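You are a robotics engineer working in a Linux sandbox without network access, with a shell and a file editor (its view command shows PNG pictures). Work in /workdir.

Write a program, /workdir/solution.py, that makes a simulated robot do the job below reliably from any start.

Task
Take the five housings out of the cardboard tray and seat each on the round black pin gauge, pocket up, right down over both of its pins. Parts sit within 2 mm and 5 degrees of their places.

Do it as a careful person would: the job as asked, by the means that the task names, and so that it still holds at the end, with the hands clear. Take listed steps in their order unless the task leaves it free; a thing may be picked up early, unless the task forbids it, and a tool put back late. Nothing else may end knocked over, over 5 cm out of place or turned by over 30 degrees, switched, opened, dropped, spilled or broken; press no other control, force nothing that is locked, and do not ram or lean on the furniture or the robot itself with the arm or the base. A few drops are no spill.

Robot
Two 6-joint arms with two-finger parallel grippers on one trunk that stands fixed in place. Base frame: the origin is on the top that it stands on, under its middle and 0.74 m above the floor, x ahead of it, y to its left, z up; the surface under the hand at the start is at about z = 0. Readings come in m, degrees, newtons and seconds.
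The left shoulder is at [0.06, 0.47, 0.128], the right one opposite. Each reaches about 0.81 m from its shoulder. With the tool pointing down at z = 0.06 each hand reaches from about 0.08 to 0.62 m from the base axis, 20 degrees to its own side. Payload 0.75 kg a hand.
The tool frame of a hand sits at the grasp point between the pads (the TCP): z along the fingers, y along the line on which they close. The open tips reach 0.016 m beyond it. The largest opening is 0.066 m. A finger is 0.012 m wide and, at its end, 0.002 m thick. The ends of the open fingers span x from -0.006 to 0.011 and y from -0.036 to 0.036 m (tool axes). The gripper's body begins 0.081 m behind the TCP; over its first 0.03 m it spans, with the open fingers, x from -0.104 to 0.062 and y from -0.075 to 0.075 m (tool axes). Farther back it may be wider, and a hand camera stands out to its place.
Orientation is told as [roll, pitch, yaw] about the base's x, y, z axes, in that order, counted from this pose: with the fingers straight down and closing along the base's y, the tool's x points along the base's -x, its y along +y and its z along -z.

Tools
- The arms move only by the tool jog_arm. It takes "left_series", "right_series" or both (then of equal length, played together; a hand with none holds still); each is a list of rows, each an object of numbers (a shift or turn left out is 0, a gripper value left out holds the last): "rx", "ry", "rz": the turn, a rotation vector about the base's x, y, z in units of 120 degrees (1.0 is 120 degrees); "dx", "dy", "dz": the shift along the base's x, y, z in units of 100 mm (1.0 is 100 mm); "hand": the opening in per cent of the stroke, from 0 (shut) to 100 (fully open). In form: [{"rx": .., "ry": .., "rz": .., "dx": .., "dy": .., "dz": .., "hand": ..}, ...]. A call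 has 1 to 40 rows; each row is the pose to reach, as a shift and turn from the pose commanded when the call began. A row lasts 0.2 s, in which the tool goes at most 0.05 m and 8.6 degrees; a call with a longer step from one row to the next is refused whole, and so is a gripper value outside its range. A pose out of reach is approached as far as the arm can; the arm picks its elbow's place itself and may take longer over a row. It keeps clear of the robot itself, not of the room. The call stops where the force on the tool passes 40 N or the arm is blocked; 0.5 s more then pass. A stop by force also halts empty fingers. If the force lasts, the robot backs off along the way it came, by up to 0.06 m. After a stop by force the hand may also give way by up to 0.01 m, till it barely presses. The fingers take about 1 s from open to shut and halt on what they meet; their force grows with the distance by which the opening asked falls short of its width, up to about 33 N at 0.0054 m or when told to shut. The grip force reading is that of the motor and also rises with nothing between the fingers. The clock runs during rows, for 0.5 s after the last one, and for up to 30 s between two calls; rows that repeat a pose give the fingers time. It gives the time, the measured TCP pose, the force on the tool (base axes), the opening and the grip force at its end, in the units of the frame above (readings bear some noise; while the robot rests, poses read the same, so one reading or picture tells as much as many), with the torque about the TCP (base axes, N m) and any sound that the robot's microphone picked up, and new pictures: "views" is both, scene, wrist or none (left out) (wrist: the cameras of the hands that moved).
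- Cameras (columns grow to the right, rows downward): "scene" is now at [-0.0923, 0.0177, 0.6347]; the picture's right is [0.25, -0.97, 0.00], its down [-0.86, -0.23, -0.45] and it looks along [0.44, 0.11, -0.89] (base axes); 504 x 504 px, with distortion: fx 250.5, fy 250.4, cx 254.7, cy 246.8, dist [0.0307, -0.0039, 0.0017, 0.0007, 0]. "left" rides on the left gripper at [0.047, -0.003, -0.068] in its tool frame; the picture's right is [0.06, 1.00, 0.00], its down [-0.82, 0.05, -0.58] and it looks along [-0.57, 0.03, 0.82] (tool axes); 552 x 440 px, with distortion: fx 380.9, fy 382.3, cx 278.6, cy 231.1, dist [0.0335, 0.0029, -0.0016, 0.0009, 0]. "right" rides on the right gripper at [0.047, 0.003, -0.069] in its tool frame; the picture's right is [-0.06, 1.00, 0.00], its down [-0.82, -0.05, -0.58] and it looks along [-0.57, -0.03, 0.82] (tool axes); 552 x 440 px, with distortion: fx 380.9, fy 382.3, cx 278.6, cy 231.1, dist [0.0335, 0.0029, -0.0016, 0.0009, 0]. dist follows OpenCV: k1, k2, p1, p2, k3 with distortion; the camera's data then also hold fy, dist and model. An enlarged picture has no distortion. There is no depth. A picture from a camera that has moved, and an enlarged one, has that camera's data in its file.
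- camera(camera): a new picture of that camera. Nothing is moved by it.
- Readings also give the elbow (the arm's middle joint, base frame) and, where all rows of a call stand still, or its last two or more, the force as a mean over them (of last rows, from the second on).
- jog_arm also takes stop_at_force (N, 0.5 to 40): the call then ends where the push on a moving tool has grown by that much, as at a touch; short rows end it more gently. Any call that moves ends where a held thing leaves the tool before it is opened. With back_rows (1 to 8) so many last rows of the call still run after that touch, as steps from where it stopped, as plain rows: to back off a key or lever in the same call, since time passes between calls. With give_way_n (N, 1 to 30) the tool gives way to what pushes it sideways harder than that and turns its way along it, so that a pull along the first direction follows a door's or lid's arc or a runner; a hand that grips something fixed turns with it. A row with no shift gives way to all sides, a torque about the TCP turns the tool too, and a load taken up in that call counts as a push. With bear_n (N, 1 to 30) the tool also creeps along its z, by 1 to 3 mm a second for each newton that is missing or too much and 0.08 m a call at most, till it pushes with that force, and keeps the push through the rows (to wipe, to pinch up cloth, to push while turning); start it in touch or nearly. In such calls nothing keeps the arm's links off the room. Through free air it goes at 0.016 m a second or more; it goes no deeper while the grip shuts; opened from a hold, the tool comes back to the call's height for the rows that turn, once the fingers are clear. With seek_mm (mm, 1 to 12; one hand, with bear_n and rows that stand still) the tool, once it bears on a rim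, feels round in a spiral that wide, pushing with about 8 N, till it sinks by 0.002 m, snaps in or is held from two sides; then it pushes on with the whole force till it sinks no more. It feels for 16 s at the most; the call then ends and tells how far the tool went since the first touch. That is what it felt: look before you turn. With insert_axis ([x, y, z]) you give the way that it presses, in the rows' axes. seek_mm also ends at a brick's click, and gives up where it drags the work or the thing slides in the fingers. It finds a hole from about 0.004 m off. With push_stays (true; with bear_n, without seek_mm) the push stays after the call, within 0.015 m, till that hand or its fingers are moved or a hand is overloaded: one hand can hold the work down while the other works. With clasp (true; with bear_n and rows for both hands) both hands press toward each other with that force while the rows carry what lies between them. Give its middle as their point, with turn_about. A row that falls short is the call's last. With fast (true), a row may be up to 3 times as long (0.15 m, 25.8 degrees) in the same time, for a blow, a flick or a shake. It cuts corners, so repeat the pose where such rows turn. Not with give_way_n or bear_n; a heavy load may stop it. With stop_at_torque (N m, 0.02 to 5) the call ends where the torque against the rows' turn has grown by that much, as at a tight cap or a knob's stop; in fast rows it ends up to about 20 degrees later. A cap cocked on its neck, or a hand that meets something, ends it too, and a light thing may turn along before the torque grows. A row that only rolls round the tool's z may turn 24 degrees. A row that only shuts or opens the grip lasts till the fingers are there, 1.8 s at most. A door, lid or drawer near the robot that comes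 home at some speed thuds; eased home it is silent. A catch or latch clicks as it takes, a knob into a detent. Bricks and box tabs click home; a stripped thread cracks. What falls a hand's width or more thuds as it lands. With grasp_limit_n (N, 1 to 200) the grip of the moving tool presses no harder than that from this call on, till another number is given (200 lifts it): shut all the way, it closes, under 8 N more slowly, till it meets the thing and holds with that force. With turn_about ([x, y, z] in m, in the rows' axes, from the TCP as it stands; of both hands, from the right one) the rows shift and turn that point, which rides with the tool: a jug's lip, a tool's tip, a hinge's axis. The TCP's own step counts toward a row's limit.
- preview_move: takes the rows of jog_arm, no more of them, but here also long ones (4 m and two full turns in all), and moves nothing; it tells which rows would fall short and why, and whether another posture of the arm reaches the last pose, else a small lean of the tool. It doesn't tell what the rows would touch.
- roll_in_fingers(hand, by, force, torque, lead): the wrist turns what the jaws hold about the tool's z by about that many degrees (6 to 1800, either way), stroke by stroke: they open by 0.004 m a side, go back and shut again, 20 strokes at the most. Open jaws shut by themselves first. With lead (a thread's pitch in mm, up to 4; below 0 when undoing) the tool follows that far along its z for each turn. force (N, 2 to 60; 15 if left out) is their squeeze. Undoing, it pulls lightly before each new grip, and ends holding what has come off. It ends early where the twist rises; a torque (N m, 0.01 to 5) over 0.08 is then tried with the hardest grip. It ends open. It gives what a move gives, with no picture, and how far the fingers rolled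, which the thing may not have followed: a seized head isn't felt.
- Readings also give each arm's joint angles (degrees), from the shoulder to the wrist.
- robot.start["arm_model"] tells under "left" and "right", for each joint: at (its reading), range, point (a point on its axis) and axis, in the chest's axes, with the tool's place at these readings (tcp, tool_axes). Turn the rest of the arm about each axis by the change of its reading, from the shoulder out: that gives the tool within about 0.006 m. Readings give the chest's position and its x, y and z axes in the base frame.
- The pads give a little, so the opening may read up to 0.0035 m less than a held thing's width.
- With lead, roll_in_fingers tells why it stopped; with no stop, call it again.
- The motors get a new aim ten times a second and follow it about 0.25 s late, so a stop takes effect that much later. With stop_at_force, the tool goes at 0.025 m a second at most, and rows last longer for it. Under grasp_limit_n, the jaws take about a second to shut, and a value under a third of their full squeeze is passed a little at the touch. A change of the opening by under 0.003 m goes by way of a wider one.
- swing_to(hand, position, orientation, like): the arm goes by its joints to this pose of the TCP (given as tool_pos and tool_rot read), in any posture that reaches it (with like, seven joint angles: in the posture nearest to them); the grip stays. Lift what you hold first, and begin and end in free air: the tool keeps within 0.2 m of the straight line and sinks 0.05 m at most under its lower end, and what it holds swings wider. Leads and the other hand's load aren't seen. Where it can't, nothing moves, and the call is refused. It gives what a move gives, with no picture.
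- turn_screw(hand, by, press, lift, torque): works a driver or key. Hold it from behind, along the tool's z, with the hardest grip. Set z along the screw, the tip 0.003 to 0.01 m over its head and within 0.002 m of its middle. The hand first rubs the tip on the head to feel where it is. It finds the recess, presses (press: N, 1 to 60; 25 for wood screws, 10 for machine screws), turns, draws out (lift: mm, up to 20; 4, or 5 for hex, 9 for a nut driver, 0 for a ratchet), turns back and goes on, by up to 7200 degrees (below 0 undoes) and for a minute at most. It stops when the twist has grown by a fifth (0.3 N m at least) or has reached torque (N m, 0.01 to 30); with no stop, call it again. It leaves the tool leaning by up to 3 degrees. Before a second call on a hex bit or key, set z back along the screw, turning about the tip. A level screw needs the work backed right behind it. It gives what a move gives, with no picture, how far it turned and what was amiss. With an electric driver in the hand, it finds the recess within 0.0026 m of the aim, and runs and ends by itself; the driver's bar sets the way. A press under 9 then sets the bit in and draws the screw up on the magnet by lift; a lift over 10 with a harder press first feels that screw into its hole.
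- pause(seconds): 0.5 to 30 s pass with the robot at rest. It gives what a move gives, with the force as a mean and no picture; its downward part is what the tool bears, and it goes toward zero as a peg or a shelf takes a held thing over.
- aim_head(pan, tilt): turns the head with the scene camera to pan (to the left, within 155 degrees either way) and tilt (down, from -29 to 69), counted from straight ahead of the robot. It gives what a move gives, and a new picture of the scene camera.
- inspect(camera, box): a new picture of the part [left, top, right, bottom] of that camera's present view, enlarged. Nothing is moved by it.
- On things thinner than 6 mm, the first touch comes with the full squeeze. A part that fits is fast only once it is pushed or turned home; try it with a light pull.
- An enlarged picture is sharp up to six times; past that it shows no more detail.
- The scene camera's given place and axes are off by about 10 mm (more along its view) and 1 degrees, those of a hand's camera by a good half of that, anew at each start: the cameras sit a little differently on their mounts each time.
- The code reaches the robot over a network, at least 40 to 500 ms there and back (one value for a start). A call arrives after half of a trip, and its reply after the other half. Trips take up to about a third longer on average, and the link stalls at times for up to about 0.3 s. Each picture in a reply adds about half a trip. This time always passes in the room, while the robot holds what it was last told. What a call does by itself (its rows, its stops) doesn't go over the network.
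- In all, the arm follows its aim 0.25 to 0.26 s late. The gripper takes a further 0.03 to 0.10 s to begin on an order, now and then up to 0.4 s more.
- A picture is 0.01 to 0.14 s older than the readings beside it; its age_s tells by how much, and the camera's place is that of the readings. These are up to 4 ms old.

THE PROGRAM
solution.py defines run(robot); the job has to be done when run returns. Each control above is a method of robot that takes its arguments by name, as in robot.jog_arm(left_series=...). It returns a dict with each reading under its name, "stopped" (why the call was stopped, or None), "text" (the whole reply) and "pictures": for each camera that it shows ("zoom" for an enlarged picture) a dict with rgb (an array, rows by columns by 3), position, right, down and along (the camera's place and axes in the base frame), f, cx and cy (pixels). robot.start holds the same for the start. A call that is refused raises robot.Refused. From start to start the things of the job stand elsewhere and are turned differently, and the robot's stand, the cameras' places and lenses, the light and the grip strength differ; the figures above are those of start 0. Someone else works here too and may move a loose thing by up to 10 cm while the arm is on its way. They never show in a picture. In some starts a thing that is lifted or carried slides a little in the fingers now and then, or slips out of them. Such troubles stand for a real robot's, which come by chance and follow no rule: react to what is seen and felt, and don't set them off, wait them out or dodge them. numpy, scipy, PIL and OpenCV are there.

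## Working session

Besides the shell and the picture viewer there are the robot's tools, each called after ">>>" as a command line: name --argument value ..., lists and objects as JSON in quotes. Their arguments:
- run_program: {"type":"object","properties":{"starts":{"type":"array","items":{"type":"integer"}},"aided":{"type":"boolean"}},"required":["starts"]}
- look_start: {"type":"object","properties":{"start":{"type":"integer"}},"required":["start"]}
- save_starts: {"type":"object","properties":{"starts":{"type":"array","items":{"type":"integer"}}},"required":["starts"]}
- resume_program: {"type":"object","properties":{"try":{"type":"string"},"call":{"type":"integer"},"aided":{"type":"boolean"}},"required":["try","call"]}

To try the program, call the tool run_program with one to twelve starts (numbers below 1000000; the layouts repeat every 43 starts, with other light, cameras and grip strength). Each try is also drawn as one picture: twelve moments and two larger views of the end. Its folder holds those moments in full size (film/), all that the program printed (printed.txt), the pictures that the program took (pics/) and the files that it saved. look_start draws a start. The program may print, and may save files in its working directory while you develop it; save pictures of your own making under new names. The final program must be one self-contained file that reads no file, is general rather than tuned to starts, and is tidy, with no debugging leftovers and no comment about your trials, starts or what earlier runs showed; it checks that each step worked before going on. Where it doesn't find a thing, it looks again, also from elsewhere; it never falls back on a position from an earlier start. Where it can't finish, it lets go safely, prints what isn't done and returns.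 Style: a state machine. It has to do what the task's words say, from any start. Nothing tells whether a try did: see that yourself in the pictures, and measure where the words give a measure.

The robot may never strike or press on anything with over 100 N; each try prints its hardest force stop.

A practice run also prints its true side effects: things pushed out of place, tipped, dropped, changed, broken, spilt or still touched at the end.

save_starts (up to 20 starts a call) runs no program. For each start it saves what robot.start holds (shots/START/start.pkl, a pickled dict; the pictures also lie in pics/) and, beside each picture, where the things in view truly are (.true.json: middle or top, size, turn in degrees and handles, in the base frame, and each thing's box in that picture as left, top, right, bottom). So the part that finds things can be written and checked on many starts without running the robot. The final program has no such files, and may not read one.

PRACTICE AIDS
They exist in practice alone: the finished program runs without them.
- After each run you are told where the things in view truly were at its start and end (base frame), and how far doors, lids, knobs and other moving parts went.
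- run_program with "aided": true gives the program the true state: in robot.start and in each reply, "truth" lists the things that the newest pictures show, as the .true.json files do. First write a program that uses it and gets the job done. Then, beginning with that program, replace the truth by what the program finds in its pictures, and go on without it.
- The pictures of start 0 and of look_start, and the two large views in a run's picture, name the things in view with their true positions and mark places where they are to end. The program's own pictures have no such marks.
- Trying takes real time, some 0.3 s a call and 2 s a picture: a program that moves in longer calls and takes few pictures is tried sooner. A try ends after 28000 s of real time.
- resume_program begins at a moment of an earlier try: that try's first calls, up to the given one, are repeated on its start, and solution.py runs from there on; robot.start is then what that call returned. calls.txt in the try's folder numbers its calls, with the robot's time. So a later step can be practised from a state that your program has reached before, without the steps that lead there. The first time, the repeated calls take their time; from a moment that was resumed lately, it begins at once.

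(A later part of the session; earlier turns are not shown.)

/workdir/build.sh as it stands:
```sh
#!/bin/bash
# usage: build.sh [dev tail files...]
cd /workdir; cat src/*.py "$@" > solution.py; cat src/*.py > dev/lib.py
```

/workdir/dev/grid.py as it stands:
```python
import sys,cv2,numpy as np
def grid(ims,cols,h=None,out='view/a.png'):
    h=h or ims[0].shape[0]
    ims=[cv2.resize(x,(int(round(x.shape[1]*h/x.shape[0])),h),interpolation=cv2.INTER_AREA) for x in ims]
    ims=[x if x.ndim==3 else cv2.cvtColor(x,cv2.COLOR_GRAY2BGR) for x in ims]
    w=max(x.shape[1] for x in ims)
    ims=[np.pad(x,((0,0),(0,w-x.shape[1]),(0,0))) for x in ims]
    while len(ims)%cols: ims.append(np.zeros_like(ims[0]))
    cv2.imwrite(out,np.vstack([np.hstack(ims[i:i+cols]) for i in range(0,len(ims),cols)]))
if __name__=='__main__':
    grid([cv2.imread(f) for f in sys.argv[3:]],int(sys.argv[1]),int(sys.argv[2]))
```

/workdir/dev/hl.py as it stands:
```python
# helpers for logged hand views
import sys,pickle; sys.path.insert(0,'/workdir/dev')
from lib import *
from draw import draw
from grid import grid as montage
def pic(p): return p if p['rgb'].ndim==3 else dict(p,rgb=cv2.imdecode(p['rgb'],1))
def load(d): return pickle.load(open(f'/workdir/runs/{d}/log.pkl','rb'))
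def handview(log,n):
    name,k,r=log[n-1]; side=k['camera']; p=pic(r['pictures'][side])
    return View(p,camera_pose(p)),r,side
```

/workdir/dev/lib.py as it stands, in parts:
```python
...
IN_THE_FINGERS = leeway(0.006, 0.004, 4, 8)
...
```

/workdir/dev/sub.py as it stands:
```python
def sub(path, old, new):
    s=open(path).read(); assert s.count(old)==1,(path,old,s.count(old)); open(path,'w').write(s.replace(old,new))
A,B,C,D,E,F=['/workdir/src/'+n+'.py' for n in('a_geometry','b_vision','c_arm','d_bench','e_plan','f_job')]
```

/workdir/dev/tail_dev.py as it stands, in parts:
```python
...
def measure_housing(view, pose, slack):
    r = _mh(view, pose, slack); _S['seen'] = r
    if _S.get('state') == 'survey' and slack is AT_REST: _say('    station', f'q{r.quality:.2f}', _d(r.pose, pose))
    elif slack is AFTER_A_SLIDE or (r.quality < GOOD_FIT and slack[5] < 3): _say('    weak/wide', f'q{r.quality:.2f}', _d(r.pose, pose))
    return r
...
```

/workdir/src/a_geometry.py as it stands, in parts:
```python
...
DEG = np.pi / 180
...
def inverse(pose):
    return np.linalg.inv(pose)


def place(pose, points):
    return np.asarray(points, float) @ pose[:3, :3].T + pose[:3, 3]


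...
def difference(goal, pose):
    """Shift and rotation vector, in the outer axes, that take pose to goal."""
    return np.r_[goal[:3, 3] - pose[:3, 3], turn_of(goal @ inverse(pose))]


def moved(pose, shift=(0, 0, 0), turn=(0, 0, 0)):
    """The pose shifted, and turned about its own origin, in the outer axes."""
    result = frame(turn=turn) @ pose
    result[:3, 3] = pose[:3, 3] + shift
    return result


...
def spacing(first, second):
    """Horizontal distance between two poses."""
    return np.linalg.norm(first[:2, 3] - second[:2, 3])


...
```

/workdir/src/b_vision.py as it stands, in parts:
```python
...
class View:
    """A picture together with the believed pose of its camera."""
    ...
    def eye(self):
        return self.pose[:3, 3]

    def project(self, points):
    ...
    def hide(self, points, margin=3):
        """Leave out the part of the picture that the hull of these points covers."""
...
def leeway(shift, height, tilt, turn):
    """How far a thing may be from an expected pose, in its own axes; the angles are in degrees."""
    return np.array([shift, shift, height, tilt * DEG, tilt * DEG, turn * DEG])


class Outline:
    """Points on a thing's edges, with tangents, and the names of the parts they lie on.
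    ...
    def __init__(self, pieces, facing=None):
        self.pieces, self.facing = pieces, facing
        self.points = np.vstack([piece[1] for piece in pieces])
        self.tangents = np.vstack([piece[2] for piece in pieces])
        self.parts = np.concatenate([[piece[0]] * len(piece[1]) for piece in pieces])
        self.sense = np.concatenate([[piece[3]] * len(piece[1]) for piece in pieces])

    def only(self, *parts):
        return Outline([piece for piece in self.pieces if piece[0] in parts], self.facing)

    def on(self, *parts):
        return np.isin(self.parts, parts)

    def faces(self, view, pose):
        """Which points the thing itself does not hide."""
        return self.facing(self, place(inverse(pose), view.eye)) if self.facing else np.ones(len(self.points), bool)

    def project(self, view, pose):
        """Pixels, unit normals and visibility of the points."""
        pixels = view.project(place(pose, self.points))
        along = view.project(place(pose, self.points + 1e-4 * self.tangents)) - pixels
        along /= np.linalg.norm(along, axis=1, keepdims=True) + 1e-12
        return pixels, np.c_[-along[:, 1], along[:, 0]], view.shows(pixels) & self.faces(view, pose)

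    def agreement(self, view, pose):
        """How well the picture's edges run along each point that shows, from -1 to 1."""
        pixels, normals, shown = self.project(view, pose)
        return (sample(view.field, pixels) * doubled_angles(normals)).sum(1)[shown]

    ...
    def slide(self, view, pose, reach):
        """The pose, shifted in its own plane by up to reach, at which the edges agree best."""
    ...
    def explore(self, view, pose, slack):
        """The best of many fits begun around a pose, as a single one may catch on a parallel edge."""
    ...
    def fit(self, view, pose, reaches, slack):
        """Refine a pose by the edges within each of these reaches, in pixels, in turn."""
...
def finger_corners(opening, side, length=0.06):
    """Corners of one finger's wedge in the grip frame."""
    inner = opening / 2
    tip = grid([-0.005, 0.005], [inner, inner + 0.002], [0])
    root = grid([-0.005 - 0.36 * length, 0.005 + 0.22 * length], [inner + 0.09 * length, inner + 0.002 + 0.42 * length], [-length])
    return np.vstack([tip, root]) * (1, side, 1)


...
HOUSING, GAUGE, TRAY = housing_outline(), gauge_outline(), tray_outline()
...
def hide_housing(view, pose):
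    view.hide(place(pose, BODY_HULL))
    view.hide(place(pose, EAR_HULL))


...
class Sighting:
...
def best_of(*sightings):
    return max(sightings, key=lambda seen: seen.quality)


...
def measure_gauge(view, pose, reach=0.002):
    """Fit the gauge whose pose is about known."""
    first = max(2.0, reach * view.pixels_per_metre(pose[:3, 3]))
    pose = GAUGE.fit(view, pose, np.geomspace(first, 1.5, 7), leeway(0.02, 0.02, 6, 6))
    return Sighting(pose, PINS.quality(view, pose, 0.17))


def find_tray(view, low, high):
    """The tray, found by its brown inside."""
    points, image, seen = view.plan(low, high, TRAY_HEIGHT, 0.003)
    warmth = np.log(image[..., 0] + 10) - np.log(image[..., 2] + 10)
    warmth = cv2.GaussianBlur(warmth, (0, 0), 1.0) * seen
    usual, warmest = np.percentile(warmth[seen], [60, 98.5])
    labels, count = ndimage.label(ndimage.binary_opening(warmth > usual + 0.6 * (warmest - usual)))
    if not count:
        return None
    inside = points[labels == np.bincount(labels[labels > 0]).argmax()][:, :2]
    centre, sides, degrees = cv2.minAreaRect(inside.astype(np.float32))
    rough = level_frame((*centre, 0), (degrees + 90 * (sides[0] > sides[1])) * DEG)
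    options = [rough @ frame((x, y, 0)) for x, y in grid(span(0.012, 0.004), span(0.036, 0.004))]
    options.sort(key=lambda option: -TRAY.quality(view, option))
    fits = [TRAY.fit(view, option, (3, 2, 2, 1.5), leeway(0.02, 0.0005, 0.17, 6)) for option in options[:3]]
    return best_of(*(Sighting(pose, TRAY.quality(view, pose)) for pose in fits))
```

```bash
cd /workdir && cp -r src src_old2 && cat > /tmp/ed.py <<'EOF'
import sys; sys.path.insert(0,'/workdir/dev')
from sub import *
sub(B,'''np.concatenate([[piece[3]] * len(piece[1]) for piece in pieces])

''','''np.concatenate([np.broadcast_to(piece[3], len(piece[1])) for piece in pieces])

''')
sub(B,'''    def faces(self, view, pose):''','''    def piece(self, part, chosen, pose):
        """The chosen points, moved by a pose, as a piece of another outline."""
        return part, place(pose, self.points[chosen]), self.tangents[chosen] @ pose[:3, :3].T, self.sense[chosen]

    def faces(self, view, pose):''')
sub(B,'''def find_tray(view, low, high):''','''def measure_loaded_gauge(view, pose, stations, slack):
    """Fit the gauge, within this leeway of a pose, together with the housings on these stations."""
    clear, pieces = view.clear.copy(), []
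    for seat in sorted(map(station, stations), key=lambda seat: spacing(pose @ seat, view.pose)):
        pieces.append(HOUSING.piece("mark", HOUSING.project(view, pose @ seat)[2], seat))
        hide_housing(view, pose @ seat)
    shown, marks = GAUGE.project(view, pose)[2], GAUGE.on("pin", "screw")
    whole = Outline(pieces + [GAUGE.piece("mark", shown & marks, np.eye(4)), GAUGE.piece("plate", shown & ~marks, np.eye(4))])
    view.clear = clear
    pose = whole.fit(view, whole.explore(view, whole.slide(view, pose, slack[0]), slack), (2.5, 2, 1.5, 1.5), slack)
    values = whole.only("mark").agreement(view, pose)
    return Sighting(pose, values.sum() / max(len(values), 100))


def find_tray(view, low, high):''')
EOF
python3 /tmp/ed.py && ./build.sh dev/tail_dev.py && cat > dev/g3.py <<'EOF'
from hl import *
import time,sys
np.set_printoptions(precision=1,suppress=True,linewidth=200)
U=np.array([1e3]*3+[1/DEG]*3)
def build(log,d):
    name,k,r=log[d['n']-1]; p=pic(r['pictures'][d['side']])
    v=View(p,d['pose'])
    for side in (-1,1): v.hide(place(d['grip'],finger_corners(d['opening'],side)))
    return v
if __name__=='__main__':
  data=[]
  for run in ['015_start%d'%k for k in (0,1,6,12,14,17,28,31,34,40,41)]:
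    st,log=load(run); views=pickle.load(open(f'/workdir/runs/{run}/views.pkl','rb'))
    cnt={}
    for i,d in enumerate(views):
        if d['state'] not in('carry','line_up','lower') or d['held'] is None: continue
        h=d['grip']@d['held']
        if spacing(h,d['gauge'])>0.09: continue
        key=(d['state'],len(d['placed'])); cnt[key]=cnt.get(key,0)+1
        if cnt[key]>1: continue
        v=build(log,d)
        s=measure_housing(v,h,IN_THE_FINGERS)
        if s.quality<0.6: continue
        d=dict(d,hp=s.pose,run=run,pic=log[d['n']-1][2]['pictures'][d['side']])
        data.append(d)
  pickle.dump(data,open('/workdir/dev/g3.pkl','wb')); print(len(data))
EOF
cd dev && python3 g3.py && cat > g4.py <<'EOF'
from hl import *
import time,sys
np.set_printoptions(precision=1,suppress=True,linewidth=200)
U=np.array([1e3]*3+[1/DEG]*3)
data=pickle.load(open('g3.pkl','rb'))
def build(d):
    v=View(pic(d['pic']),d['pose'])
    for side in (-1,1): v.hide(place(d['grip'],finger_corners(d['opening'],side)))
    hide_housing(v,d['hp'])
    for p in d['loose']: hide_housing(v,p)
    return v
if __name__=='__main__':
  for d in data:
    v=build(d); t=time.time()
    s=measure_loaded_gauge(v,d['gauge'],d['placed'],leeway(0.012,0.005,2,2)); t=time.time()-t
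    for p in d['placed'].values(): hide_housing(v,p)
    o=measure_gauge(v,s.pose)
    print(d['run'][4:],d['n'],d['state'],len(d['placed']),f'q{s.quality:.2f}',difference(s.pose,d['gauge'])*U,f'old q{o.quality:.2f}',difference(o.pose,s.pose)*U,f'{t:.2f}')
EOF
python3 g4.py | awk '{ $1=$1; print }' | head -170
```

```text
165
start0 74 carry 0 q0.73 [ 0.4 -1.6 0.3 -0. -0.1 -0.1] old q0.73 [-0. 0. 0. -0. -0. -0.] 0.07
start0 79 line_up 0 q0.72 [ 0.2 0.3 0.1 0. -0.1 0.1] old q0.72 [ 0. -0. -0. -0. -0. 0.] 0.07
start0 83 lower 0 q0.67 [-0.6 -0.5 -0.3 -0.2 0.1 -0. ] old q0.67 [ 0. 0. 0. -0. -0. -0.] 0.07
start0 228 carry 1 q0.82 [ 0.9 -1.7 -0.1 -0.3 0.1 -0. ] old q0.82 [-0.1 -0.1 -0. 0.1 -0.1 0.1] 0.17
start0 232 line_up 1 q0.80 [-0.3 0.7 0.2 0.1 0.2 -0.1] old q0.77 [-0.1 -0.2 0.1 0.1 -0.2 0. ] 0.19
start0 242 lower 1 q0.79 [ 0. -0. -0.2 -0.1 0.3 0. ] old q0.71 [-0.1 -0.1 0.1 0.1 -0.2 0. ] 0.18
start0 312 carry 2 q0.85 [-0.4 -1. 0.5 -0.6 0.2 -0.3] old q0.86 [-0. 0. -0. 0.1 0. 0.1] 0.36
start0 317 line_up 2 q0.84 [-0. 0.2 -0.1 -0.1 -0. -0.1] old q0.84 [ 0. -0. 0. 0.1 0. 0.1] 0.33
start0 324 lower 2 q0.83 [ 0.1 0.4 0.1 -0.3 -0. -0.2] old q0.81 [ 0. -0. 0.1 0.2 0.1 0.2] 0.33
start0 392 carry 3 q0.86 [ 0.4 0. 0.8 0.2 0.5 -0.1] old q0.98 [ 0.4 -0.2 0.2 -0.1 0.1 -0.1] 0.60
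start0 397 line_up 3 q0.89 [ 0.5 0.1 -0.1 -0.5 -0.1 -0. ] old q0.97 [ 0.2 -0.1 -0. -0.1 0.2 0.1] 0.58
start0 404 lower 3 q0.86 [ 0.1 0.1 -0.3 0.1 0. -0.1] old q0.98 [ 0.1 -0.1 -0.2 0.1 -0.2 0.2] 0.46
start0 524 carry 4 q0.88 [ 0. -0.9 1.2 -0.6 0.4 0.1] old q0.95 [-0.1 0.2 0.1 0. 0.1 0. ] 0.68
start0 529 line_up 4 q0.86 [ 0.8 1. -0.9 0.3 -0.2 -0. ] old q0.94 [ 0. -0. -0. 0.1 0.5 -0.1] 0.65
start0 540 lower 4 q0.83 [ 0. 0.1 -0.2 -0. -0.4 0.2] old q0.94 [ 0. -0.1 0. 0.1 0.4 -0.1] 0.66
start1 43 carry 0 q0.88 [4.5 3.9 2.2 0. 0. 0.1] old q0.89 [ 0. -0. -0. -0. -0. 0.] 0.07
start1 48 line_up 0 q0.82 [-0.1 -0.1 -0.2 0.1 -0.1 -0.1] old q0.82 [-0. -0. 0. 0. -0. -0.] 0.07
start1 55 lower 0 q0.86 [ 0. -0.2 -0.3 -0.1 -0. 0.1] old q0.86 [ 0. 0. -0. 0. -0. 0.] 0.05
start1 136 carry 1 q0.96 [ 2.8 2.8 1.6 -0.4 -0.1 -0.2] old q0.95 [-0.1 0. -0.1 -0.1 -0.1 0. ] 0.17
start1 141 line_up 1 q0.95 [ 0.8 0.2 -0.1 0.2 -0.2 0.1] old q0.94 [-0.1 0.2 0.1 -0.2 0. -0.1] 0.17
start1 148 lower 1 q0.92 [ 0.4 -0. -0. -0. -0. 0.1] old q0.90 [-0.1 0.1 0.1 -0.1 0.1 -0. ] 0.16
start1 249 carry 2 q0.80 [ 5.2 3.6 0.8 0.5 -0.4 0.1] old q0.84 [ 0.1 -0.2 0. 0.2 0.2 0. ] 0.36
start1 254 line_up 2 q0.77 [ 0.5 -0.2 -0.4 -0.2 -0.3 -0.1] old q0.70 [ 0.1 -0.2 0.1 0.2 0.1 0.1] 0.35
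start1 265 lower 2 q0.76 [ 0. 0.2 -0.1 0. -0.2 -0.1] old q0.72 [ 0.1 -0.1 0.1 -0.1 0. 0.1] 0.37
start1 343 carry 3 q0.81 [ 3.7 1.4 0.8 -0.4 -1. -0.5] old q0.97 [-0.1 -0. 0.2 0.1 0.2 0.1] 0.49
start1 385 line_up 3 q0.83 [ 0.1 0.2 -0.3 -0.2 -0.1 0. ] old q0.96 [-0.1 0.1 0.1 0.2 0.1 0.1] 0.55
start1 392 lower 3 q0.87 [ 0.3 -0.3 -0.2 -0.3 -0.3 -0.2] old q0.97 [-0. 0. -0.1 0.2 0.5 0.3] 0.45
start1 463 carry 4 q0.78 [ 3.6 2.3 -0. 0.4 -0.6 0.1] old q0.95 [ 0.6 -0.5 1. 0.1 -0.3 0. ] 0.60
start1 468 line_up 4 q0.81 [ 0.3 0.3 -0.6 -0.1 0. 0.1] old q0.94 [ 0.1 0.1 0.2 0.1 -0. -0. ] 0.63
start1 472 lower 4 q0.89 [-0.4 -0.4 0.3 0.6 -0.1 -0.1] old q0.98 [ 0.1 0.2 0. -0.7 0.5 0.2] 0.52
start6 78 carry 0 q0.73 [-0.1 -2.5 1.1 -0.8 -0.3 -0.3] old q0.73 [-0. 0. -0. -0. -0. 0.] 0.07
start6 83 line_up 0 q0.73 [ 0.2 -0.2 -0.1 0. -0. -0.1] old q0.73 [ 0. 0. -0. -0. -0. 0.] 0.06
start6 90 lower 0 q0.68 [-0.1 0.3 -0.1 0. -0. 0.1] old q0.68 [-0. -0. -0. 0. -0. 0.] 0.07
start6 166 carry 1 q0.86 [ 1.3 -1.1 1.9 0.6 -0.3 0.1] old q0.85 [-0. 0. 0.1 -0. 0. -0. ] 0.17
start6 171 line_up 1 q0.85 [ 0. 0.2 -0.1 0.2 -0. -0.1] old q0.78 [ 0. 0.1 0.1 -0.1 0.1 -0. ] 0.19
start6 177 lower 1 q0.82 [ 0.3 -0.1 0.2 0.1 -0.1 -0.1] old q0.72 [ 0. 0. 0.2 -0. 0.2 0. ] 0.17
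start6 467 carry 2 q0.85 [-0.9 -0.9 0.9 -0.2 0.7 0.1] old q0.87 [-0.1 0.1 -0.1 -0. -0.1 -0. ] 0.37
start6 472 line_up 2 q0.88 [0.5 0.2 0.1 0.1 0. 0. ] old q0.86 [-0. 0. -0.1 0.1 -0.1 0. ] 0.39
start6 479 lower 2 q0.84 [ 0.1 -0.3 0.2 -0.4 0.2 -0.1] old q0.82 [-0.1 -0.1 -0.1 0.4 -0.1 0.1] 0.35
start6 552 carry 3 q0.81 [ 1.5 -0.1 1.2 0.7 0.2 0.1] old q0.97 [ 0. 0. 0.3 0.3 -0.1 -0.1] 0.52
start6 555 line_up 3 q0.87 [ 0.4 0.1 0.7 -0.3 -0.2 0.1] old q0.97 [-0.1 0. 0. 0.4 0. -0.1] 0.56
start6 562 lower 3 q0.87 [-0.1 -0. -0.4 -0.4 0. 0.1] old q0.98 [-0.1 0. 0. 0.5 0. -0.2] 0.47
start6 634 carry 4 q0.85 [0.1 0.2 1.5 0.5 0.6 0.2] old q0.97 [-0.1 0.1 -0.1 -0. -0. -0.1] 0.64
start6 639 line_up 4 q0.87 [ 0.7 -0.2 0. 0.3 1.1 -0.2] old q0.96 [-0.1 0.1 -0. 0.1 0.1 -0. ] 0.75
start6 646 lower 4 q0.86 [-0. -0.1 0.2 -0.2 -0.2 0.2] old q0.98 [-0.1 0.1 0. 0.2 0.1 -0. ] 0.62
start12 46 carry 0 q0.83 [-5.8 -2.6 -0.6 -0.2 0.4 0. ] old q0.83 [-0. -0. 0. 0. 0. 0.] 0.07
start12 51 line_up 0 q0.75 [ 0.1 0.7 -0. -0.1 0.1 -0. ] old q0.75 [-0. 0. -0. 0. -0. 0.] 0.08
start12 62 lower 0 q0.70 [-0.1 -0.2 -0.2 -0. -0. 0.1] old q0.70 [-0. 0. -0. 0. 0. 0.] 0.07
start12 143 carry 1 q0.91 [-3.9 -7.8 -2.1 -0.7 0.1 0.1] old q0.90 [-0. -0. 0. -0. -0. -0.] 0.16
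start12 148 line_up 1 q0.85 [-0. 0.3 -0.2 -0. 0.2 -0. ] old q0.84 [-0.1 -0.1 0.1 0. -0.1 0. ] 0.18
start12 155 lower 1 q0.78 [ 0.2 0.3 -0.3 0.1 0.1 0.1] old q0.78 [-0.2 -0.1 0.2 -0.1 -0.2 -0. ] 0.18
start12 273 carry 2 q0.85 [-2.1 -3.7 -0.6 -0.1 -0.3 0.2] old q0.89 [-0.2 -0.1 0.2 -0. -0.1 -0.1] 0.32
start12 278 line_up 2 q0.85 [ 0.3 0.3 -0.1 0.1 0.1 0.1] old q0.83 [-0.3 -0.1 0.2 0. -0.2 -0.1] 0.35
start12 285 lower 2 q0.83 [ 0.2 0.1 -0.3 -0.2 0.2 0. ] old q0.81 [-0.3 -0.1 0.2 0.2 -0.2 -0. ] 0.35
start12 357 carry 3 q0.81 [-0.7 -7. -2. -0.8 -0.4 -0.3] old q0.97 [-0. -0.2 0.4 -0.1 -0.2 0. ] 0.50
start12 362 line_up 3 q0.87 [ 0.1 0.8 0.2 -0.1 -0.1 -0.1] old q0.96 [ 0.2 -0.4 0.2 0.3 0.1 -0. ] 0.53
start12 369 lower 3 q0.86 [-0.2 0.8 -0.1 -0.2 -0. -0.1] old q0.96 [ 0.2 -0.4 0.2 0.3 0. -0. ] 0.45
start12 440 carry 4 q0.84 [-1.3 -3.6 -0.6 -0.5 0. -0.1] old q0.96 [-0. 0. 0.3 -0. -0.1 -0. ] 0.63
start12 445 line_up 4 q0.87 [-0.2 -1.4 -1.6 0. 0.2 0.1] old q0.96 [-0. 0. 0.3 -0. -0. 0. ] 0.69
start12 449 lower 4 q0.85 [ 0.2 -0.1 -0.3 0. -0. -0. ] old q0.95 [ 0. 0. 0.3 -0. 0.1 0. ] 0.62
start14 78 carry 0 q0.75 [-3.7 -2.2 0.3 -0.2 -0.1 -0. ] old q0.75 [ 0. 0. 0. -0. 0. -0.] 0.07
start14 83 line_up 0 q0.72 [-0.4 -0.4 0.5 -0.2 0.2 -0.1] old q0.72 [ 0. 0. -0. -0. -0. -0.] 0.06
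start14 90 lower 0 q0.70 [ 0.3 -0. -0.2 -0. -0. 0.1] old q0.74 [-0. -0. -0. 0. 0. 0.] 0.05
start14 176 carry 1 q0.86 [-4. -2.7 0.4 0.4 0.2 0.1] old q0.86 [-0. -0. -0. 0. -0. -0.] 0.16
start14 181 line_up 1 q0.85 [-1.2 -0.1 0.1 -0. 0. 0.1] old q0.77 [ 0. 0. 0.1 -0. 0.1 -0. ] 0.19
start14 190 lower 1 q0.92 [ 0.1 -0.2 -0.3 -0.1 -0.2 -0.1] old q0.78 [-0. -0.1 0.3 0. 0.4 0.2] 0.17
start14 268 carry 2 q0.85 [-2.2 -2.3 0.8 -1.3 0.2 0.2] old q0.87 [-0.6 0.2 0.5 -0.1 0.1 -0.2] 0.31
start14 273 line_up 2 q0.83 [-0.1 0.2 0.1 0.4 0. 0.3] old q0.85 [-0.1 -0.1 -0. -0.3 0.1 -0.3] 0.35
start14 280 lower 2 q0.90 [ 0. 0.3 -0.1 0.2 0.2 0.1] old q0.83 [-0. -0.1 0.1 -0. -0. -0.1] 0.28
start14 350 carry 3 q0.83 [-2.6 -2. 1.4 0.3 0.9 -0.1] old q0.95 [-0.1 0.1 -0.3 0.1 0.1 -0. ] 0.55
start14 355 line_up 3 q0.87 [-0.2 0. 0.2 -0.1 -0.1 0.2] old q0.94 [-0.1 0.1 -0.3 0.3 0. -0.1] 0.50
start14 366 lower 3 q0.92 [-0.1 0.1 -0.2 -0. 0.1 -0. ] old q0.97 [-0. -0.1 -0.1 0.1 -0.2 -0.1] 0.40
start14 437 carry 4 q0.84 [-2.3 -2.5 1.4 -0.6 0.8 -0.2] old q0.95 [-0.1 0.1 -0. -0.1 -0.1 -0. ] 0.69
start14 441 line_up 4 q0.86 [ 0.1 -0.1 -0.1 0.1 0.1 -0. ] old q0.93 [-0.1 0. -0.1 -0. -0.3 0. ] 0.66
start14 446 lower 4 q0.89 [ 0.3 -0.1 0.5 -0.2 0.4 -0. ] old q0.97 [-0.3 0. -1.6 0.6 -2.1 0.7] 0.56
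start17 46 carry 0 q0.78 [-1.3 -5.6 -0.3 -0.8 -0.3 -0.2] old q0.78 [ 0. -0. -0. 0. 0. 0.] 0.07
start17 51 line_up 0 q0.75 [-0.3 -0.4 -0.4 -0. 0. -0. ] old q0.75 [ 0. -0. -0. 0. -0. 0.] 0.08
start17 62 lower 0 q0.69 [ 0.3 -0.1 -0. 0. 0. -0. ] old q0.69 [-0. -0. 0. 0. -0. -0.] 0.06
start17 139 carry 1 q0.85 [ 0.3 -5.3 -0.8 -0.5 -0.6 -0.3] old q0.86 [ 0. -0.1 -0.1 0.1 0. 0. ] 0.17
start17 143 line_up 1 q0.82 [ 0.1 0.3 -0.4 -0.1 0.1 -0. ] old q0.80 [-0.1 -0.1 -0.1 0.1 -0.2 0.1] 0.18
start17 150 lower 1 q0.77 [ 0.1 0.2 0.2 -0. 0.1 -0. ] old q0.71 [-0.1 -0.2 0. 0.1 -0.2 0. ] 0.21
start17 224 carry 2 q0.84 [-1.2 -1.9 -0.8 0.5 0.5 -0. ] old q0.89 [-0.1 0. 0.2 -0.1 0. 0. ] 0.43
start17 229 line_up 2 q0.85 [-0.1 0.3 -0.5 0.1 -0.1 -0. ] old q0.86 [-0.1 -0.1 0.2 0. 0. 0. ] 0.40
start17 236 lower 2 q0.82 [ 0.2 0.4 -0.2 -0.2 -0. -0.1] old q0.82 [-0.1 -0.1 0.2 0.1 0.1 0.1] 0.39
start17 306 carry 3 q0.80 [ 1.7 -3.8 -1.6 0.2 -0.7 -0. ] old q0.97 [-0.1 -0.2 0. 0.6 -0.1 -0. ] 0.58
start17 309 line_up 3 q0.11 [-8.8 14.1 -0.9 1.4 -0.9 -0. ] old q0.02 [-0.1 -0.9 0.6 -0.3 -2.4 -1.3] 0.62
start17 320 lower 3 q0.85 [-0.3 0.6 -0. -0.2 0. -0.3] old q0.97 [ 0.2 -0.3 -0.1 0.4 -0.1 0.1] 0.49
start17 391 carry 4 q0.82 [ 1. -1.9 -1.3 0.9 -0.1 -0.2] old q0.95 [ 0.1 0.1 0.3 -0.1 0. 0.1] 0.45
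start17 396 line_up 4 q0.85 [-0.1 0.2 -0.5 0.1 0.1 -0.2] old q0.94 [ 0. 0. 0.3 -0.1 -0.1 0.2] 0.42
start17 403 lower 4 q0.84 [ 0.2 0.4 -0.1 0. -0.1 -0.2] old q0.98 [-0. 0. 0.2 -0. -0.5 0.4] 0.40
start28 103 carry 0 q0.72 [ 1.2 -0.6 2.5 0.1 -0.4 -0.1] old q0.72 [ 0. 0. 0. -0. 0. -0.] 0.04
start28 105 line_up 0 q0.71 [ 0.3 -0.1 -0.2 -0.1 -0. 0. ] old q0.71 [ 0. 0. -0. -0. -0. 0.] 0.04
start28 112 lower 0 q0.73 [ 0.2 -0. 0.1 0. 0. -0.1] old q0.73 [ 0. 0. 0. 0. 0. -0.] 0.03
start28 185 carry 1 q0.85 [ 1.9 0.5 2.2 0.5 -0.3 -0.2] old q0.85 [ 0. -0. -0. 0.1 -0. 0.1] 0.10
start28 188 line_up 1 q0.79 [-0.1 -0.4 0.1 0. 0.3 0. ] old q0.74 [-0.2 -0.1 0.3 -0.1 -0.1 -0.1] 0.12
start28 195 lower 1 q0.86 [-0.1 -0.1 -0.3 -0.1 -0.2 -0.1] old q0.80 [-0.1 -0.1 0.1 -0. -0. 0. ] 0.10
start28 329 carry 2 q0.87 [-2.8 0.4 -0.5 -0.3 0.8 0.1] old q0.87 [-0.2 -0.1 -0. 0.1 -0.2 -0.1] 0.23
start28 334 line_up 2 q0.86 [ 0.3 0.1 0.1 -0.2 0.2 0. ] old q0.84 [-0.3 -0.1 0.1 0.2 -0.2 -0. ] 0.23
start28 340 lower 2 q0.87 [ 0.5 0.2 -0.2 -0.4 0.4 -0.2] old q0.80 [-0.2 -0.2 0.3 0.3 -0.4 0.1] 0.20
start28 409 carry 3 q0.83 [0.9 1.3 1.9 1.1 0.3 0.2] old q0.96 [ 0. 0.1 -0.1 -0. 0.1 -0.1] 0.31
start28 414 line_up 3 q0.89 [-0.3 0. -0.1 0.2 0.1 -0. ] old q0.96 [ 0.3 -0. 0.2 -0.1 0. -0.1] 0.32
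start28 433 lower 3 q0.89 [-0. -0.2 0.1 0. 0.2 0.1] old q0.97 [ 0. -0. -0.1 -0. -0.2 -0.1] 0.27
start28 502 carry 4 q0.85 [-0.5 0.3 2. 0.3 0.6 0.1] old q0.97 [-0.1 0.2 0. -0.2 -0. -0.1] 0.41
start28 507 line_up 4 q0.88 [ 0.4 -0.1 -0.3 0.2 0.1 -0. ] old q0.96 [-0.2 0.2 0.1 -0.2 -0.1 -0. ] 0.43
start28 514 lower 4 q0.86 [ 0.3 -0.1 -0.1 0.1 0.1 -0. ] old q0.93 [-0.2 0.2 0.2 -0.1 -0.1 -0.1] 0.36
start31 96 carry 0 q0.77 [ 1.2 -4.6 1.6 -0.4 -0.2 -0.3] old q0.76 [-0. 0. 0. -0. -0. -0.] 0.04
start31 101 line_up 0 q0.70 [ 0.1 0. -0.5 0. 0.1 0.1] old q0.70 [-0. -0. 0. -0. 0. 0.] 0.04
start31 108 lower 0 q0.63 [ 0.1 0.3 -0.1 -0. -0.1 0. ] old q0.64 [-0. -0. 0. 0. 0. 0.] 0.04
start31 182 carry 1 q0.86 [ 1.3 -6.1 0. -1.3 -0.1 0. ] old q0.86 [-0. -0.1 -0. 0.1 -0. 0. ] 0.11
start31 187 line_up 1 q0.79 [ 0.4 0.1 -0.4 -0. 0.2 -0.1] old q0.77 [-0.1 -0.2 0. 0.1 -0.2 0. ] 0.12
start31 192 lower 1 q0.86 [ 0.4 0.1 -0.1 -0.2 0.3 0. ] old q0.87 [-0.3 -0.2 0. 0.2 -0.6 -0.1] 0.10
start31 271 carry 2 q0.85 [ 2.3 -1.9 1. 0.4 -0.7 0.2] old q0.86 [-0.1 -0. 0.3 -0.1 0.1 0. ] 0.21
start31 276 line_up 2 q0.85 [ 0.2 0.1 -0.8 0.1 -0.1 -0.1] old q0.82 [-0.1 -0.1 0.3 -0. 0.1 0. ] 0.21
start31 283 lower 2 q0.87 [ 0.2 0.5 -0.6 -0.3 0.4 -0.2] old q0.77 [-0.2 -0.1 0.5 0.4 -0.4 0.3] 0.18
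start31 357 carry 3 q0.82 [ 2.2 -5. -0.4 -1.2 -0.5 -0. ] old q0.98 [-0.2 -0.5 -0.1 0.9 0. -0.2] 0.34
start31 362 line_up 3 q0.09 [-0.4 -2.5 1.3 0.6 -0.9 0.1] old q0.37 [ 0.9 2.3 -1.6 -3.1 1.1 0.4] 0.32
start31 379 lower 3 q0.85 [ 0.7 0.5 -2. 3.9 -2.3 -2. ] old q0.95 [ 0.2 -0.3 0.1 -0.1 0.1 0.1] 0.31
start31 496 carry 4 q0.84 [ 1. -4.2 1.1 -1. -0.9 -0.3] old q0.97 [ 0.1 0.2 0.4 -0.1 -0. 0. ] 0.40
start31 501 line_up 4 q0.85 [ 0.2 0.2 -0.6 0.2 0.1 -0.2] old q0.95 [-0. 0. 0.2 -0. -0. 0.1] 0.42
start31 507 lower 4 q0.84 [-0. -0.4 -0.1 -0.1 0.3 -0.1] old q0.98 [-0. 0. 0.2 -0.1 -0.3 0.2] 0.37
start34 40 carry 0 q0.77 [ 2.7 -1. 0.4 -0.5 0.1 0.1] old q0.76 [-0. -0. 0. 0. -0. 0.] 0.04
start34 44 line_up 0 q0.70 [-0.1 -0.2 -0. 0. -0.1 0.1] old q0.70 [ 0. 0. -0. -0. 0. 0.] 0.04
start34 51 lower 0 q0.66 [ 0.2 -0.1 -0. 0. 0. -0. ] old q0.66 [-0. -0. 0. 0. 0. 0.] 0.05
start34 127 carry 1 q0.84 [ 4.4 -0.5 1.2 0. -0.4 -0.2] old q0.85 [ 0. -0.1 -0.1 0.1 0. 0.1] 0.11
start34 132 line_up 1 q0.82 [-0.1 -0.3 -0.1 -0.1 0.2 -0. ] old q0.78 [-0.1 -0.1 -0. 0. -0.2 -0. ] 0.11
start34 143 lower 1 q0.83 [ 0.1 -0. -0.1 -0.2 0.4 0.1] old q0.77 [-0.1 -0.1 0.1 0.2 -0.3 -0.1] 0.10
start34 240 carry 2 q0.85 [ 1.9 -1.4 -0.1 0.2 -0. 0.2] old q0.87 [-0.3 -0.1 0.3 -0. 0. -0.1] 0.24
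start34 245 line_up 2 q0.84 [ 0.6 -0. -0.4 0.1 -0.1 -0. ] old q0.83 [-0.5 -0.1 0.4 0.1 -0. -0. ] 0.24
start34 252 lower 2 q0.81 [ 0.6 0.1 -0.3 -0.2 0.1 -0. ] old q0.83 [-0.5 -0.1 0.3 0.4 -0.1 0. ] 0.22
start34 324 carry 3 q0.82 [ 2.9 1.3 0.7 0.3 -0.3 -0.3] old q0.97 [-0.1 -0.4 0.1 0.6 -0. -0.1] 0.32
start34 329 line_up 3 q0.88 [ 0.4 0.5 0.4 -0.3 -0.2 0. ] old q0.97 [ 0.2 -0.3 0.2 0.1 0. -0.1] 0.34
start34 336 lower 3 q0.88 [-0.3 0. -0.1 -0.3 0. 0. ] old q0.98 [ 0.2 -0.3 0.1 0.3 -0.1 -0.1] 0.29
start34 405 carry 4 q0.85 [ 1.9 0.1 0.4 0.4 -0.1 -0.1] old q0.98 [-0. 0.1 0.3 -0.1 -0. -0. ] 0.40
start34 410 line_up 4 q0.88 [-0.2 -0.3 -0.3 0.1 0.1 -0. ] old q0.97 [-0. 0. 0.2 -0.1 -0. 0. ] 0.43
start34 417 lower 4 q0.87 [ 0.3 -0. -0.1 -0. -0.3 0.1] old q0.98 [-0. 0. 0.4 -0.2 0. 0.1] 0.37
start40 73 carry 0 q0.72 [-3.8 -2.6 1.2 -0.2 -0. -0.2] old q0.72 [ 0. 0. -0. -0. -0. 0.] 0.04
start40 78 line_up 0 q0.68 [-0.1 -0.1 0. 0.1 -0. 0. ] old q0.68 [ 0. -0. -0. -0. -0. -0.] 0.04
start40 83 lower 0 q0.66 [-0.1 0.2 0.1 0.1 0.1 -0. ] old q0.66 [-0. 0. 0. -0. 0. 0.] 0.04
start40 155 carry 1 q0.81 [-2.7 -3.6 1.8 -0.2 0. -0. ] old q0.76 [-0.1 -0.1 -0. 0.1 -0.1 0. ] 0.12
start40 160 line_up 1 q0.75 [-0. 0.5 -0. 0. 0.1 0. ] old q0.69 [-0.1 -0.1 0. 0.1 -0.1 0. ] 0.12
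start40 167 lower 1 q0.76 [ 0.2 0.1 -0. 0. 0.1 -0.1] old q0.67 [-0.2 -0.1 0.1 0. -0.1 0. ] 0.12
start40 239 carry 2 q0.84 [-1.7 -0.9 1.5 -0. -0.1 0. ] old q0.83 [-0.2 -0.2 0.3 0.1 0. -0. ] 0.26
start40 244 line_up 2 q0.83 [ 0.2 -0.2 -0.4 -0.2 -0. 0.1] old q0.80 [-0.3 -0.2 0.2 0.2 -0. -0. ] 0.24
start40 251 lower 2 q0.80 [ 0.6 0.5 -0.2 -0.3 0. 0.1] old q0.78 [-0.3 -0.2 0.3 0.3 0. 0. ] 0.22
start40 319 carry 3 q0.85 [-1.9 -2.3 1.2 0.1 0.1 -0.4] old q0.98 [ 0.3 -0.1 0.3 0.3 -0.1 -0. ] 0.34
start40 322 line_up 3 q0.87 [-0.5 -0.1 -0.2 -0.6 0.1 0.2] old q0.97 [ 0.2 -0.2 0.3 0.2 -0.1 -0.1] 0.33
start40 329 lower 3 q0.86 [-0.4 -0.1 -0.2 -0.3 0.1 0. ] old q0.96 [ 0.2 -0.2 0.2 0.3 -0.1 -0.1] 0.34
start40 398 carry 4 q0.83 [-1.5 -1.3 1.9 -0. 0.1 0.2] old q0.97 [-0.1 0. 0.1 -0.1 0.2 -0.1] 0.42
start40 403 line_up 4 q0.86 [ 0.3 -0.2 -0.2 0.1 -0.1 0. ] old q0.95 [-0.1 0. 0.1 -0.2 -0.1 0. ] 0.41
start40 410 lower 4 q0.85 [ 0.5 0.3 -0.1 0.2 0.2 -0.1] old q0.95 [-0.2 0. 0. -0.1 -0.4 0.1] 0.37
start41 69 carry 0 q0.72 [-2.7 -0.5 1.2 -0.3 0.1 -0. ] old q0.72 [-0. -0. 0. -0. 0. -0.] 0.05
start41 74 line_up 0 q0.71 [ 0.1 0.3 0.1 0. -0. -0. ] old q0.71 [ 0. 0. -0. 0. -0. 0.] 0.05
start41 81 lower 0 q0.69 [ 0. 0. -0.1 0.1 0. 0. ] old q0.69 [-0. 0. 0. 0. -0. 0.] 0.04
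start41 197 carry 1 q0.84 [ 1. -1.6 1.6 -0. 0.1 -0.1] old q0.84 [-0. -0.1 -0.1 0.2 -0.1 0.1] 0.11
start41 202 line_up 1 q0.84 [ 0.2 -0. -0.2 -0.2 0.2 0. ] old q0.76 [-0.1 -0.1 0.1 0.1 -0.3 -0. ] 0.12
start41 209 lower 1 q0.82 [ 0. 0.1 -0.3 -0. 0.3 0.1] old q0.72 [-0.2 -0.1 0.2 0.1 -0.3 -0.1] 0.11
start41 280 carry 2 q0.84 [-0.5 -1.7 0.9 -0.4 0.2 -0.2] old q0.89 [-0.2 -0.1 0.2 0.1 0. -0.2] 0.22
start41 283 line_up 2 q0.83 [ 0.4 0.2 -0.7 0.1 -0.1 0.1] old q0.84 [-0.4 -0.1 0.3 -0. 0.1 -0.2] 0.26
start41 294 lower 2 q0.81 [ 0.7 -0.2 -0.5 -0.1 0. 0.1] old q0.83 [-0.4 -0.1 0.4 0.2 -0.1 -0. ] 0.23
start41 367 carry 3 q0.82 [ 1. -0.9 0.8 0.2 0.2 -0.1] old q0.97 [ 0.2 -0.3 0.3 -0.1 -0.1 0. ] 0.32
start41 372 line_up 3 q0.89 [ 0.4 0.7 0.3 -0. -0.1 -0.1] old q0.97 [ 0.2 -0.3 0.2 -0.1 -0.1 0.1] 0.32
start41 379 lower 3 q0.90 [-0.2 0.4 -0.2 0.2 0.1 -0.2] old q0.97 [ 0.1 -0.3 0.2 -0.1 -0.1 0.1] 0.30
start41 451 carry 4 q0.84 [ 0. -0.4 1.1 0. 0.4 0.1] old q0.98 [-0.1 -0.1 0.2 -0.1 0. -0.1] 0.40
start41 456 line_up 4 q0.87 [ 0.2 0. -0.4 0. 0. 0.1] old q0.97 [-0.1 -0.1 0.2 -0.1 -0.1 -0. ] 0.42
start41 461 lower 4 q0.87 [ 0. 0.1 -0.3 0.1 0.1 -0. ] old q0.98 [-0.1 -0.1 0.1 -0.1 -0.3 0. ] 0.38
```

```bash
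cd /workdir/dev && cat > g5.py <<'EOF'
from g4 import *
rng=np.random.default_rng(int(sys.argv[1])); sc=float(sys.argv[2])
bad=0;n=0;wrong=[]
for d in data[int(sys.argv[1])%2::2]:
    v=build(d)
    s=measure_loaded_gauge(v,d['gauge'],d['placed'],leeway(0.012,0.005,2,2))
    if s.quality<0.55: continue
    for k in range(2):
        # perturb about the camera
        e=rng.uniform(-1,1,6)*[0.008,0.008,0.004,1.5*DEG,1.5*DEG,1.5*DEG]*sc
        g=moved(s.pose,e[:3],e[3:])
        r=measure_loaded_gauge(v,g,d['placed'],leeway(0.012,0.005,2,2))
        q1=r.quality
        if r.quality<0.65: r=best_of(r,measure_loaded_gauge(v,r.pose if r.quality>0.3 else g,d['placed'],leeway(0.03,0.01,5,5)))
        tgt=inverse(s.pose)@d['hp']
        err=difference(r.pose@tgt,s.pose@tgt)*U
        n+=1
        if np.abs(err).max()>0.6 or q1<0.65:
            bad+=np.abs(err).max()>0.6; print(d['run'][4:],d['n'],d['state'],len(d['placed']),f'q{q1:.2f} {r.quality:.2f}/{s.quality:.2f}',e*U,err)
print(bad,n)
EOF
(python3 g5.py 0 1 > /tmp/o0 &  python3 g5.py 1 2 > /tmp/o1; wait); cat /tmp/o0; echo; tail -50 /tmp/o1; grep -h -A3 "\] approach" ../runs/015_start*/diag.txt | grep "housing q" | awk '{print $5}' | tr -d '[]' | awk -F, '{d=sqrt($1*$1+$2*$2); t=sqrt($4*$4+$5*$5); if (d>8||t>3) printf "%.0f/%.0f/%.1f/%.1f ", d,$3,t,$6}'
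```

```text
start0 83 lower 0 q0.26 0.26/0.67 [ 5.7 -7.5  1.8 -1.   1.1  0.1] [-1.2  0.3  2.4 -0.2  1.5  0.3]
start0 83 lower 0 q0.50 0.67/0.67 [-3.2 -1.2 -3.8 -1.1  0.5  0.4] [-0.  0. -0. -0. -0. -0.]
start1 48 line_up 0 q0.85 0.85/0.82 [-5.6  7.6  3.1  1.  -0.1 -0.8] [ 0.4  0.2 -0.6 -0.2 -0.1 -0.2]
start6 90 lower 0 q0.14 0.22/0.68 [ 0.4 -6.6  3.9  0.2 -1.5  0.8] [-0.8  2.6  1.1 -0.7 -5.9  0.7]
start6 90 lower 0 q0.07 0.07/0.68 [ 7.7  1.4 -1.4 -0.9  0.5 -0.9] [-6.3 -2.8  0.5  0.4 -0.8 -0.8]
start12 155 lower 1 q0.59 0.78/0.78 [ 0.5  5.   4.  -0.4 -1.  -0.3] [ 0.   0.  -0.1  0.   0.   0. ]
start14 90 lower 0 q0.40 0.71/0.70 [-4.3  4.   1.1  0.7 -1.3 -0.4] [-0.  0. -0. -0. -0. -0.]
start14 268 carry 2 q0.84 0.84/0.85 [ 4.  -6.6 -0.6 -0.3 -0.9  1.3] [-0.4  0.1  0.7  0.2  0.1  0.1]
start14 268 carry 2 q0.85 0.85/0.85 [-6.5 -7.9 -1.4  1.5 -0.7  1. ] [-0.3  0.2  0.7  0.1  0.1  0.1]
start14 280 lower 2 q0.84 0.84/0.90 [-5.2  1.4  3.7  0.6  1.4  0.2] [-0.7  0.2  0.1  0.  -0.4  0.4]
start17 139 carry 1 q0.28 0.33/0.85 [ 0.1  5.  -2.3 -1.3  0.2 -0.9] [  1.5 -10.3  -0.2   2.1   0.3  -0.6]
start28 112 lower 0 q0.16 0.19/0.73 [ 2.8  1.1  1.   1.2 -1.  -1.1] [-4.  -0.7 -1.9  0.9 -2.2 -1.2]
start31 182 carry 1 q0.48 0.86/0.86 [ 5.6  6.2 -3.4 -1.5 -0.6 -0.3] [ 0.  0. -0. -0.  0. -0.]
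start40 329 lower 3 q0.84 0.84/0.86 [ 6.3  5.8  0.3 -0.4  0.6  0.6] [-0.6 -0.1 -0.6 -0.   0.2 -0.1]
10 166

start12 62 lower 0 q0.13 0.25/0.70 [ 4.2  3.7 -7.5  1.8  1.7  2.5] [ 8.5  1.1 -9.8  0.5 -2.   1.5]
start12 148 line_up 1 q0.43 0.84/0.85 [ 5.4  6.2 -5.4 -2.9 -2.6  2.8] [ 0.  0. -0. -0.  0. -0.]
start12 285 lower 2 q0.35 0.81/0.83 [-13.9 -14.3  -4.6  -2.2   2.9  -3. ] [ 0.5 -0.1 -0.3  0.  -0.1 -0.1]
start12 440 carry 4 q0.85 0.85/0.84 [  7.9 -11.9   4.9   2.   -1.9   0.8] [ 0.2 -0.4 -0.9 -0.2  0.2 -0.1]
start12 440 carry 4 q0.84 0.84/0.84 [-9.7 -8.2 -0.1  0.1 -0.1  0.2] [ 0.2 -0.3 -0.9 -0.2  0.2 -0.1]
start14 83 line_up 0 q0.05 0.05/0.72 [ 10.7 -14.3   5.2   1.9   2.5   1. ] [  8.  -13.7  12.9  -0.6   3.5  -0.7]
start14 83 line_up 0 q0.20 0.22/0.72 [-10.9  -1.9  -1.    0.8  -0.7   1.1] [-4.9 -3.8 -0.1  0.6 -0.8  0.1]
start14 176 carry 1 q0.13 0.40/0.86 [-9.5 -4.7  0.7 -0.4 -2.3  2.8] [ 3.4  1.8 -2.   0.2  0.7  1.2]
start14 176 carry 1 q0.34 0.35/0.86 [ 6.1 10.7 -2.3  2.7  1.9  2.9] [ 6.6  4.  -3.2  0.1  1.5  2.3]
start14 190 lower 1 q0.80 0.80/0.92 [-0.7  4.5 -1.9  2.9 -0.6 -1.2] [-0.4  0.4 -1.1  0.6  0.2 -0.1]
start14 350 carry 3 q0.09 0.84/0.83 [-13.1  -9.3   7.9   1.4   2.2  -2.7] [ 0.1  0.1  0.7 -0.  -0.2  0. ]
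start17 46 carry 0 q0.19 0.27/0.78 [ 6.9  1.8 -1.2  2.5  2.1 -1.7] [-10.3  -4.1  -0.5   0.9  -2.1  -0.8]
start17 46 carry 0 q0.55 0.78/0.78 [-10.7  13.3  -5.5   1.5  -1.1  -0.8] [ 0.  0.  0. -0.  0.  0.]
start17 62 lower 0 q0.05 0.05/0.69 [ 1.7 13.6 -8.  -2.   1.3 -0.6] [ 6.3  6.9 -5.7 -1.3  0.7  0.7]
start17 62 lower 0 q0.22 0.22/0.69 [-6.8 14.8 -3.8  1.3  2.8  1.6] [ 3.2  1.4 -1.3  1.7  2.7  0.7]
start17 143 line_up 1 q0.09 0.24/0.82 [12.4 13.   6.5 -2.4 -0.7 -0.3] [-0.4 -8.2  8.6 -1.2 -1.1 -0.8]
start28 105 line_up 0 q0.13 0.21/0.71 [-2.8  6.  -2.7  0.6  1.4 -2.2] [ 4.1 -0.2 -1.2  1.1  0.9 -2.5]
start28 105 line_up 0 q0.04 0.14/0.71 [-5.6 14.2  7.5  3.  -2.7  2. ] [-2.5 -9.9 -4.   0.9 -5.6  2.5]
start28 195 lower 1 q0.02 0.18/0.86 [-10.4 -13.7  -6.8  -2.6  -2.5   2. ] [-3.2  6.   2.2 -4.1 -4.5 -0.1]
start28 409 carry 3 q0.43 0.43/0.83 [11.7 13.3  2.1  2.9  1.4  2. ] [ 3.8  4.   0.5  3.1 -0.8  3.6]
start28 433 lower 3 q0.56 0.89/0.89 [12.6 -7.3  7.8 -0.7 -0.  -1.9] [-0.  -0.1  0.   0.1 -0.  -0. ]
start28 507 line_up 4 q0.18 0.88/0.88 [ -8.4 -14.9   4.3   2.7  -1.6  -2. ] [ 0.   0.2  0.2  0.  -0.1  0. ]
start31 96 carry 0 q0.18 0.76/0.77 [11.6 13.5  7.   0.5  0.  -2.8] [-0.   0.1  0.  -0.  -0.  -0. ]
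start31 96 carry 0 q0.29 0.29/0.77 [-12.7   0.8   5.7  -0.4  -3.   -1.7] [-12.5  -2.    0.5   0.3  -2.2  -1.7]
start31 108 lower 0 q0.05 0.05/0.63 [  8.3 -10.9  -4.8  -1.3   0.7   2. ] [ 6.  -1.7 -2.2 -0.1  1.8  2.8]
start31 108 lower 0 q0.51 0.63/0.63 [-9.   3.2  0.5 -0.3  0.5  1.9] [-0. -0.  0.  0.  0.  0.]
start31 187 line_up 1 q0.53 0.80/0.79 [-9.  -0.1 -6.4  0.1  1.7  3. ] [ 0. -0. -0.  0.  0.  0.]
start31 283 lower 2 q0.55 0.56/0.87 [ 4.2 10.2  6.9 -2.   1.9  1.7] [-7.8  2.4  4.7  0.7  0.   1.9]
start31 283 lower 2 q0.33 0.53/0.87 [-8.2 -6.6  7.3 -0.8 -1.3  1.3] [-5.8  0.9  1.4  0.5 -1.5  1.9]
start31 496 carry 4 q0.84 0.84/0.84 [-11.7  -0.5  -2.3   0.3   0.6   0.8] [ 0.1 -0.2 -0.7 -0.2  0.1 -0. ]
start34 44 line_up 0 q-0.11 0.70/0.70 [-2.2 -7.3 -2.5  3.   2.7 -2.5] [ 0. -0. -0.  0.  0.  0.]
start34 44 line_up 0 q0.09 0.11/0.70 [-5.9  7.  -7.4 -2.8 -2.7  2.2] [ 4.7 -5.8 -4.   1.  -0.8  4.1]
start34 127 carry 1 q0.82 0.82/0.84 [-6.5 -3.6 -5.3 -2.5  2.2  2.2] [-0.1  0.4 -1.3  0.3  0.   0.1]
start34 143 lower 1 q0.58 0.82/0.83 [-1.3  6.   5.8 -0.7  1.3  1.5] [ 0.1  0.  -0.  -0.1  0.1  0. ]
start34 143 lower 1 q0.78 0.78/0.83 [-13.5 -11.6   4.    1.2  -1.9   2. ] [-0.6 -0.3  0.2  0.1 -0.6 -0.2]
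start34 336 lower 3 q0.60 0.89/0.88 [10.3 -8.4  4.8  0.9  1.8 -0.6] [ 0.  0.  0. -0. -0.  0.]
start34 410 line_up 4 q0.15 0.87/0.88 [-11.3  15.2  -3.8   2.4   2.4  -2.9] [ 0.  -0.1 -0.2 -0.   0.  -0. ]
start34 410 line_up 4 q0.42 0.89/0.88 [-15.7  -5.5   6.9   1.7  -0.7   2.1] [ 0.  0.  0. -0. -0. -0.]
start40 73 carry 0 q0.13 0.22/0.72 [-7.5 14.9 -1.7 -1.7 -0.5  1.3] [ -2.9 -10.5  -2.    2.4  -1.1   2.2]
start40 83 lower 0 q0.09 0.09/0.66 [  8.7 -12.5   7.1   1.   -2.6   2. ] [-0.5 -4.9  2.9  0.5 -2.2  2.1]
start40 83 lower 0 q0.19 0.38/0.66 [15.1 10.8 -7.8 -0.2  0.5  2.3] [ 0.7  0.  -0.6  0.1 -0.1  0.1]
start40 160 line_up 1 q0.04 0.36/0.75 [  0.1 -13.5   6.9   2.7  -0.1  -2.7] [-2.8 -5.1  2.2  3.9 -4.6 -3.6]
start40 160 line_up 1 q-0.01 0.25/0.75 [10.8  7.7  7.5 -3.  -0.4 -1.3] [-0.3 -8.   6.5 -0.5 -0.9 -0.8]
start40 251 lower 2 q0.54 0.80/0.80 [-15.8   0.4   3.6   1.6   1.2   2.3] [ 0.1 -0.  -0.1 -0.  -0.  -0. ]
start40 322 line_up 3 q0.84 0.84/0.87 [11.3 11.6 -2.1  1.3  2.1 -2.1] [-0.6  0.3 -0.7 -0.1  0.1  0.1]
start41 74 line_up 0 q0.19 0.27/0.71 [-6.4 -1.   2.   1.1 -1.7  0.6] [-1.5  0.9  0.   0.2 -2.9  0.2]
start41 74 line_up 0 q0.05 0.05/0.71 [ 1.4  5.1 -6.2 -2.2  2.9  1.9] [-0.6 -6.8 -0.9 -2.9  3.8  2.5]
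start41 197 carry 1 q0.08 0.30/0.84 [10.5 13.9  7.4 -0.6  1.5  0.8] [ -3.2 -10.6   6.4   0.6  -1.8  -1.4]
start41 367 carry 3 q0.80 0.80/0.82 [15.7 12.3  8.   2.7  1.  -1.2] [ 0.2  0.1  0.6 -0.1 -0.1  0.1]
48 160
8/-1/0.4/-1.1 9/-2/0.4/0.0 11/1/1.3/0.8 11/-4/3.7/-2.5 1/1/3.2/0.1 16/-0/2.1/1.1 8/-2/3.1/-1.1 3/0/3.0/-0.2 2/-1/3.1/-0.1 4/1/4.0/-1.3 1/-1/3.5/-0.5 2/2/4.1/3.9 12/1/2.3/0.6 2/-2/3.7/-1.7 4/0/3.7/-1.1 
```

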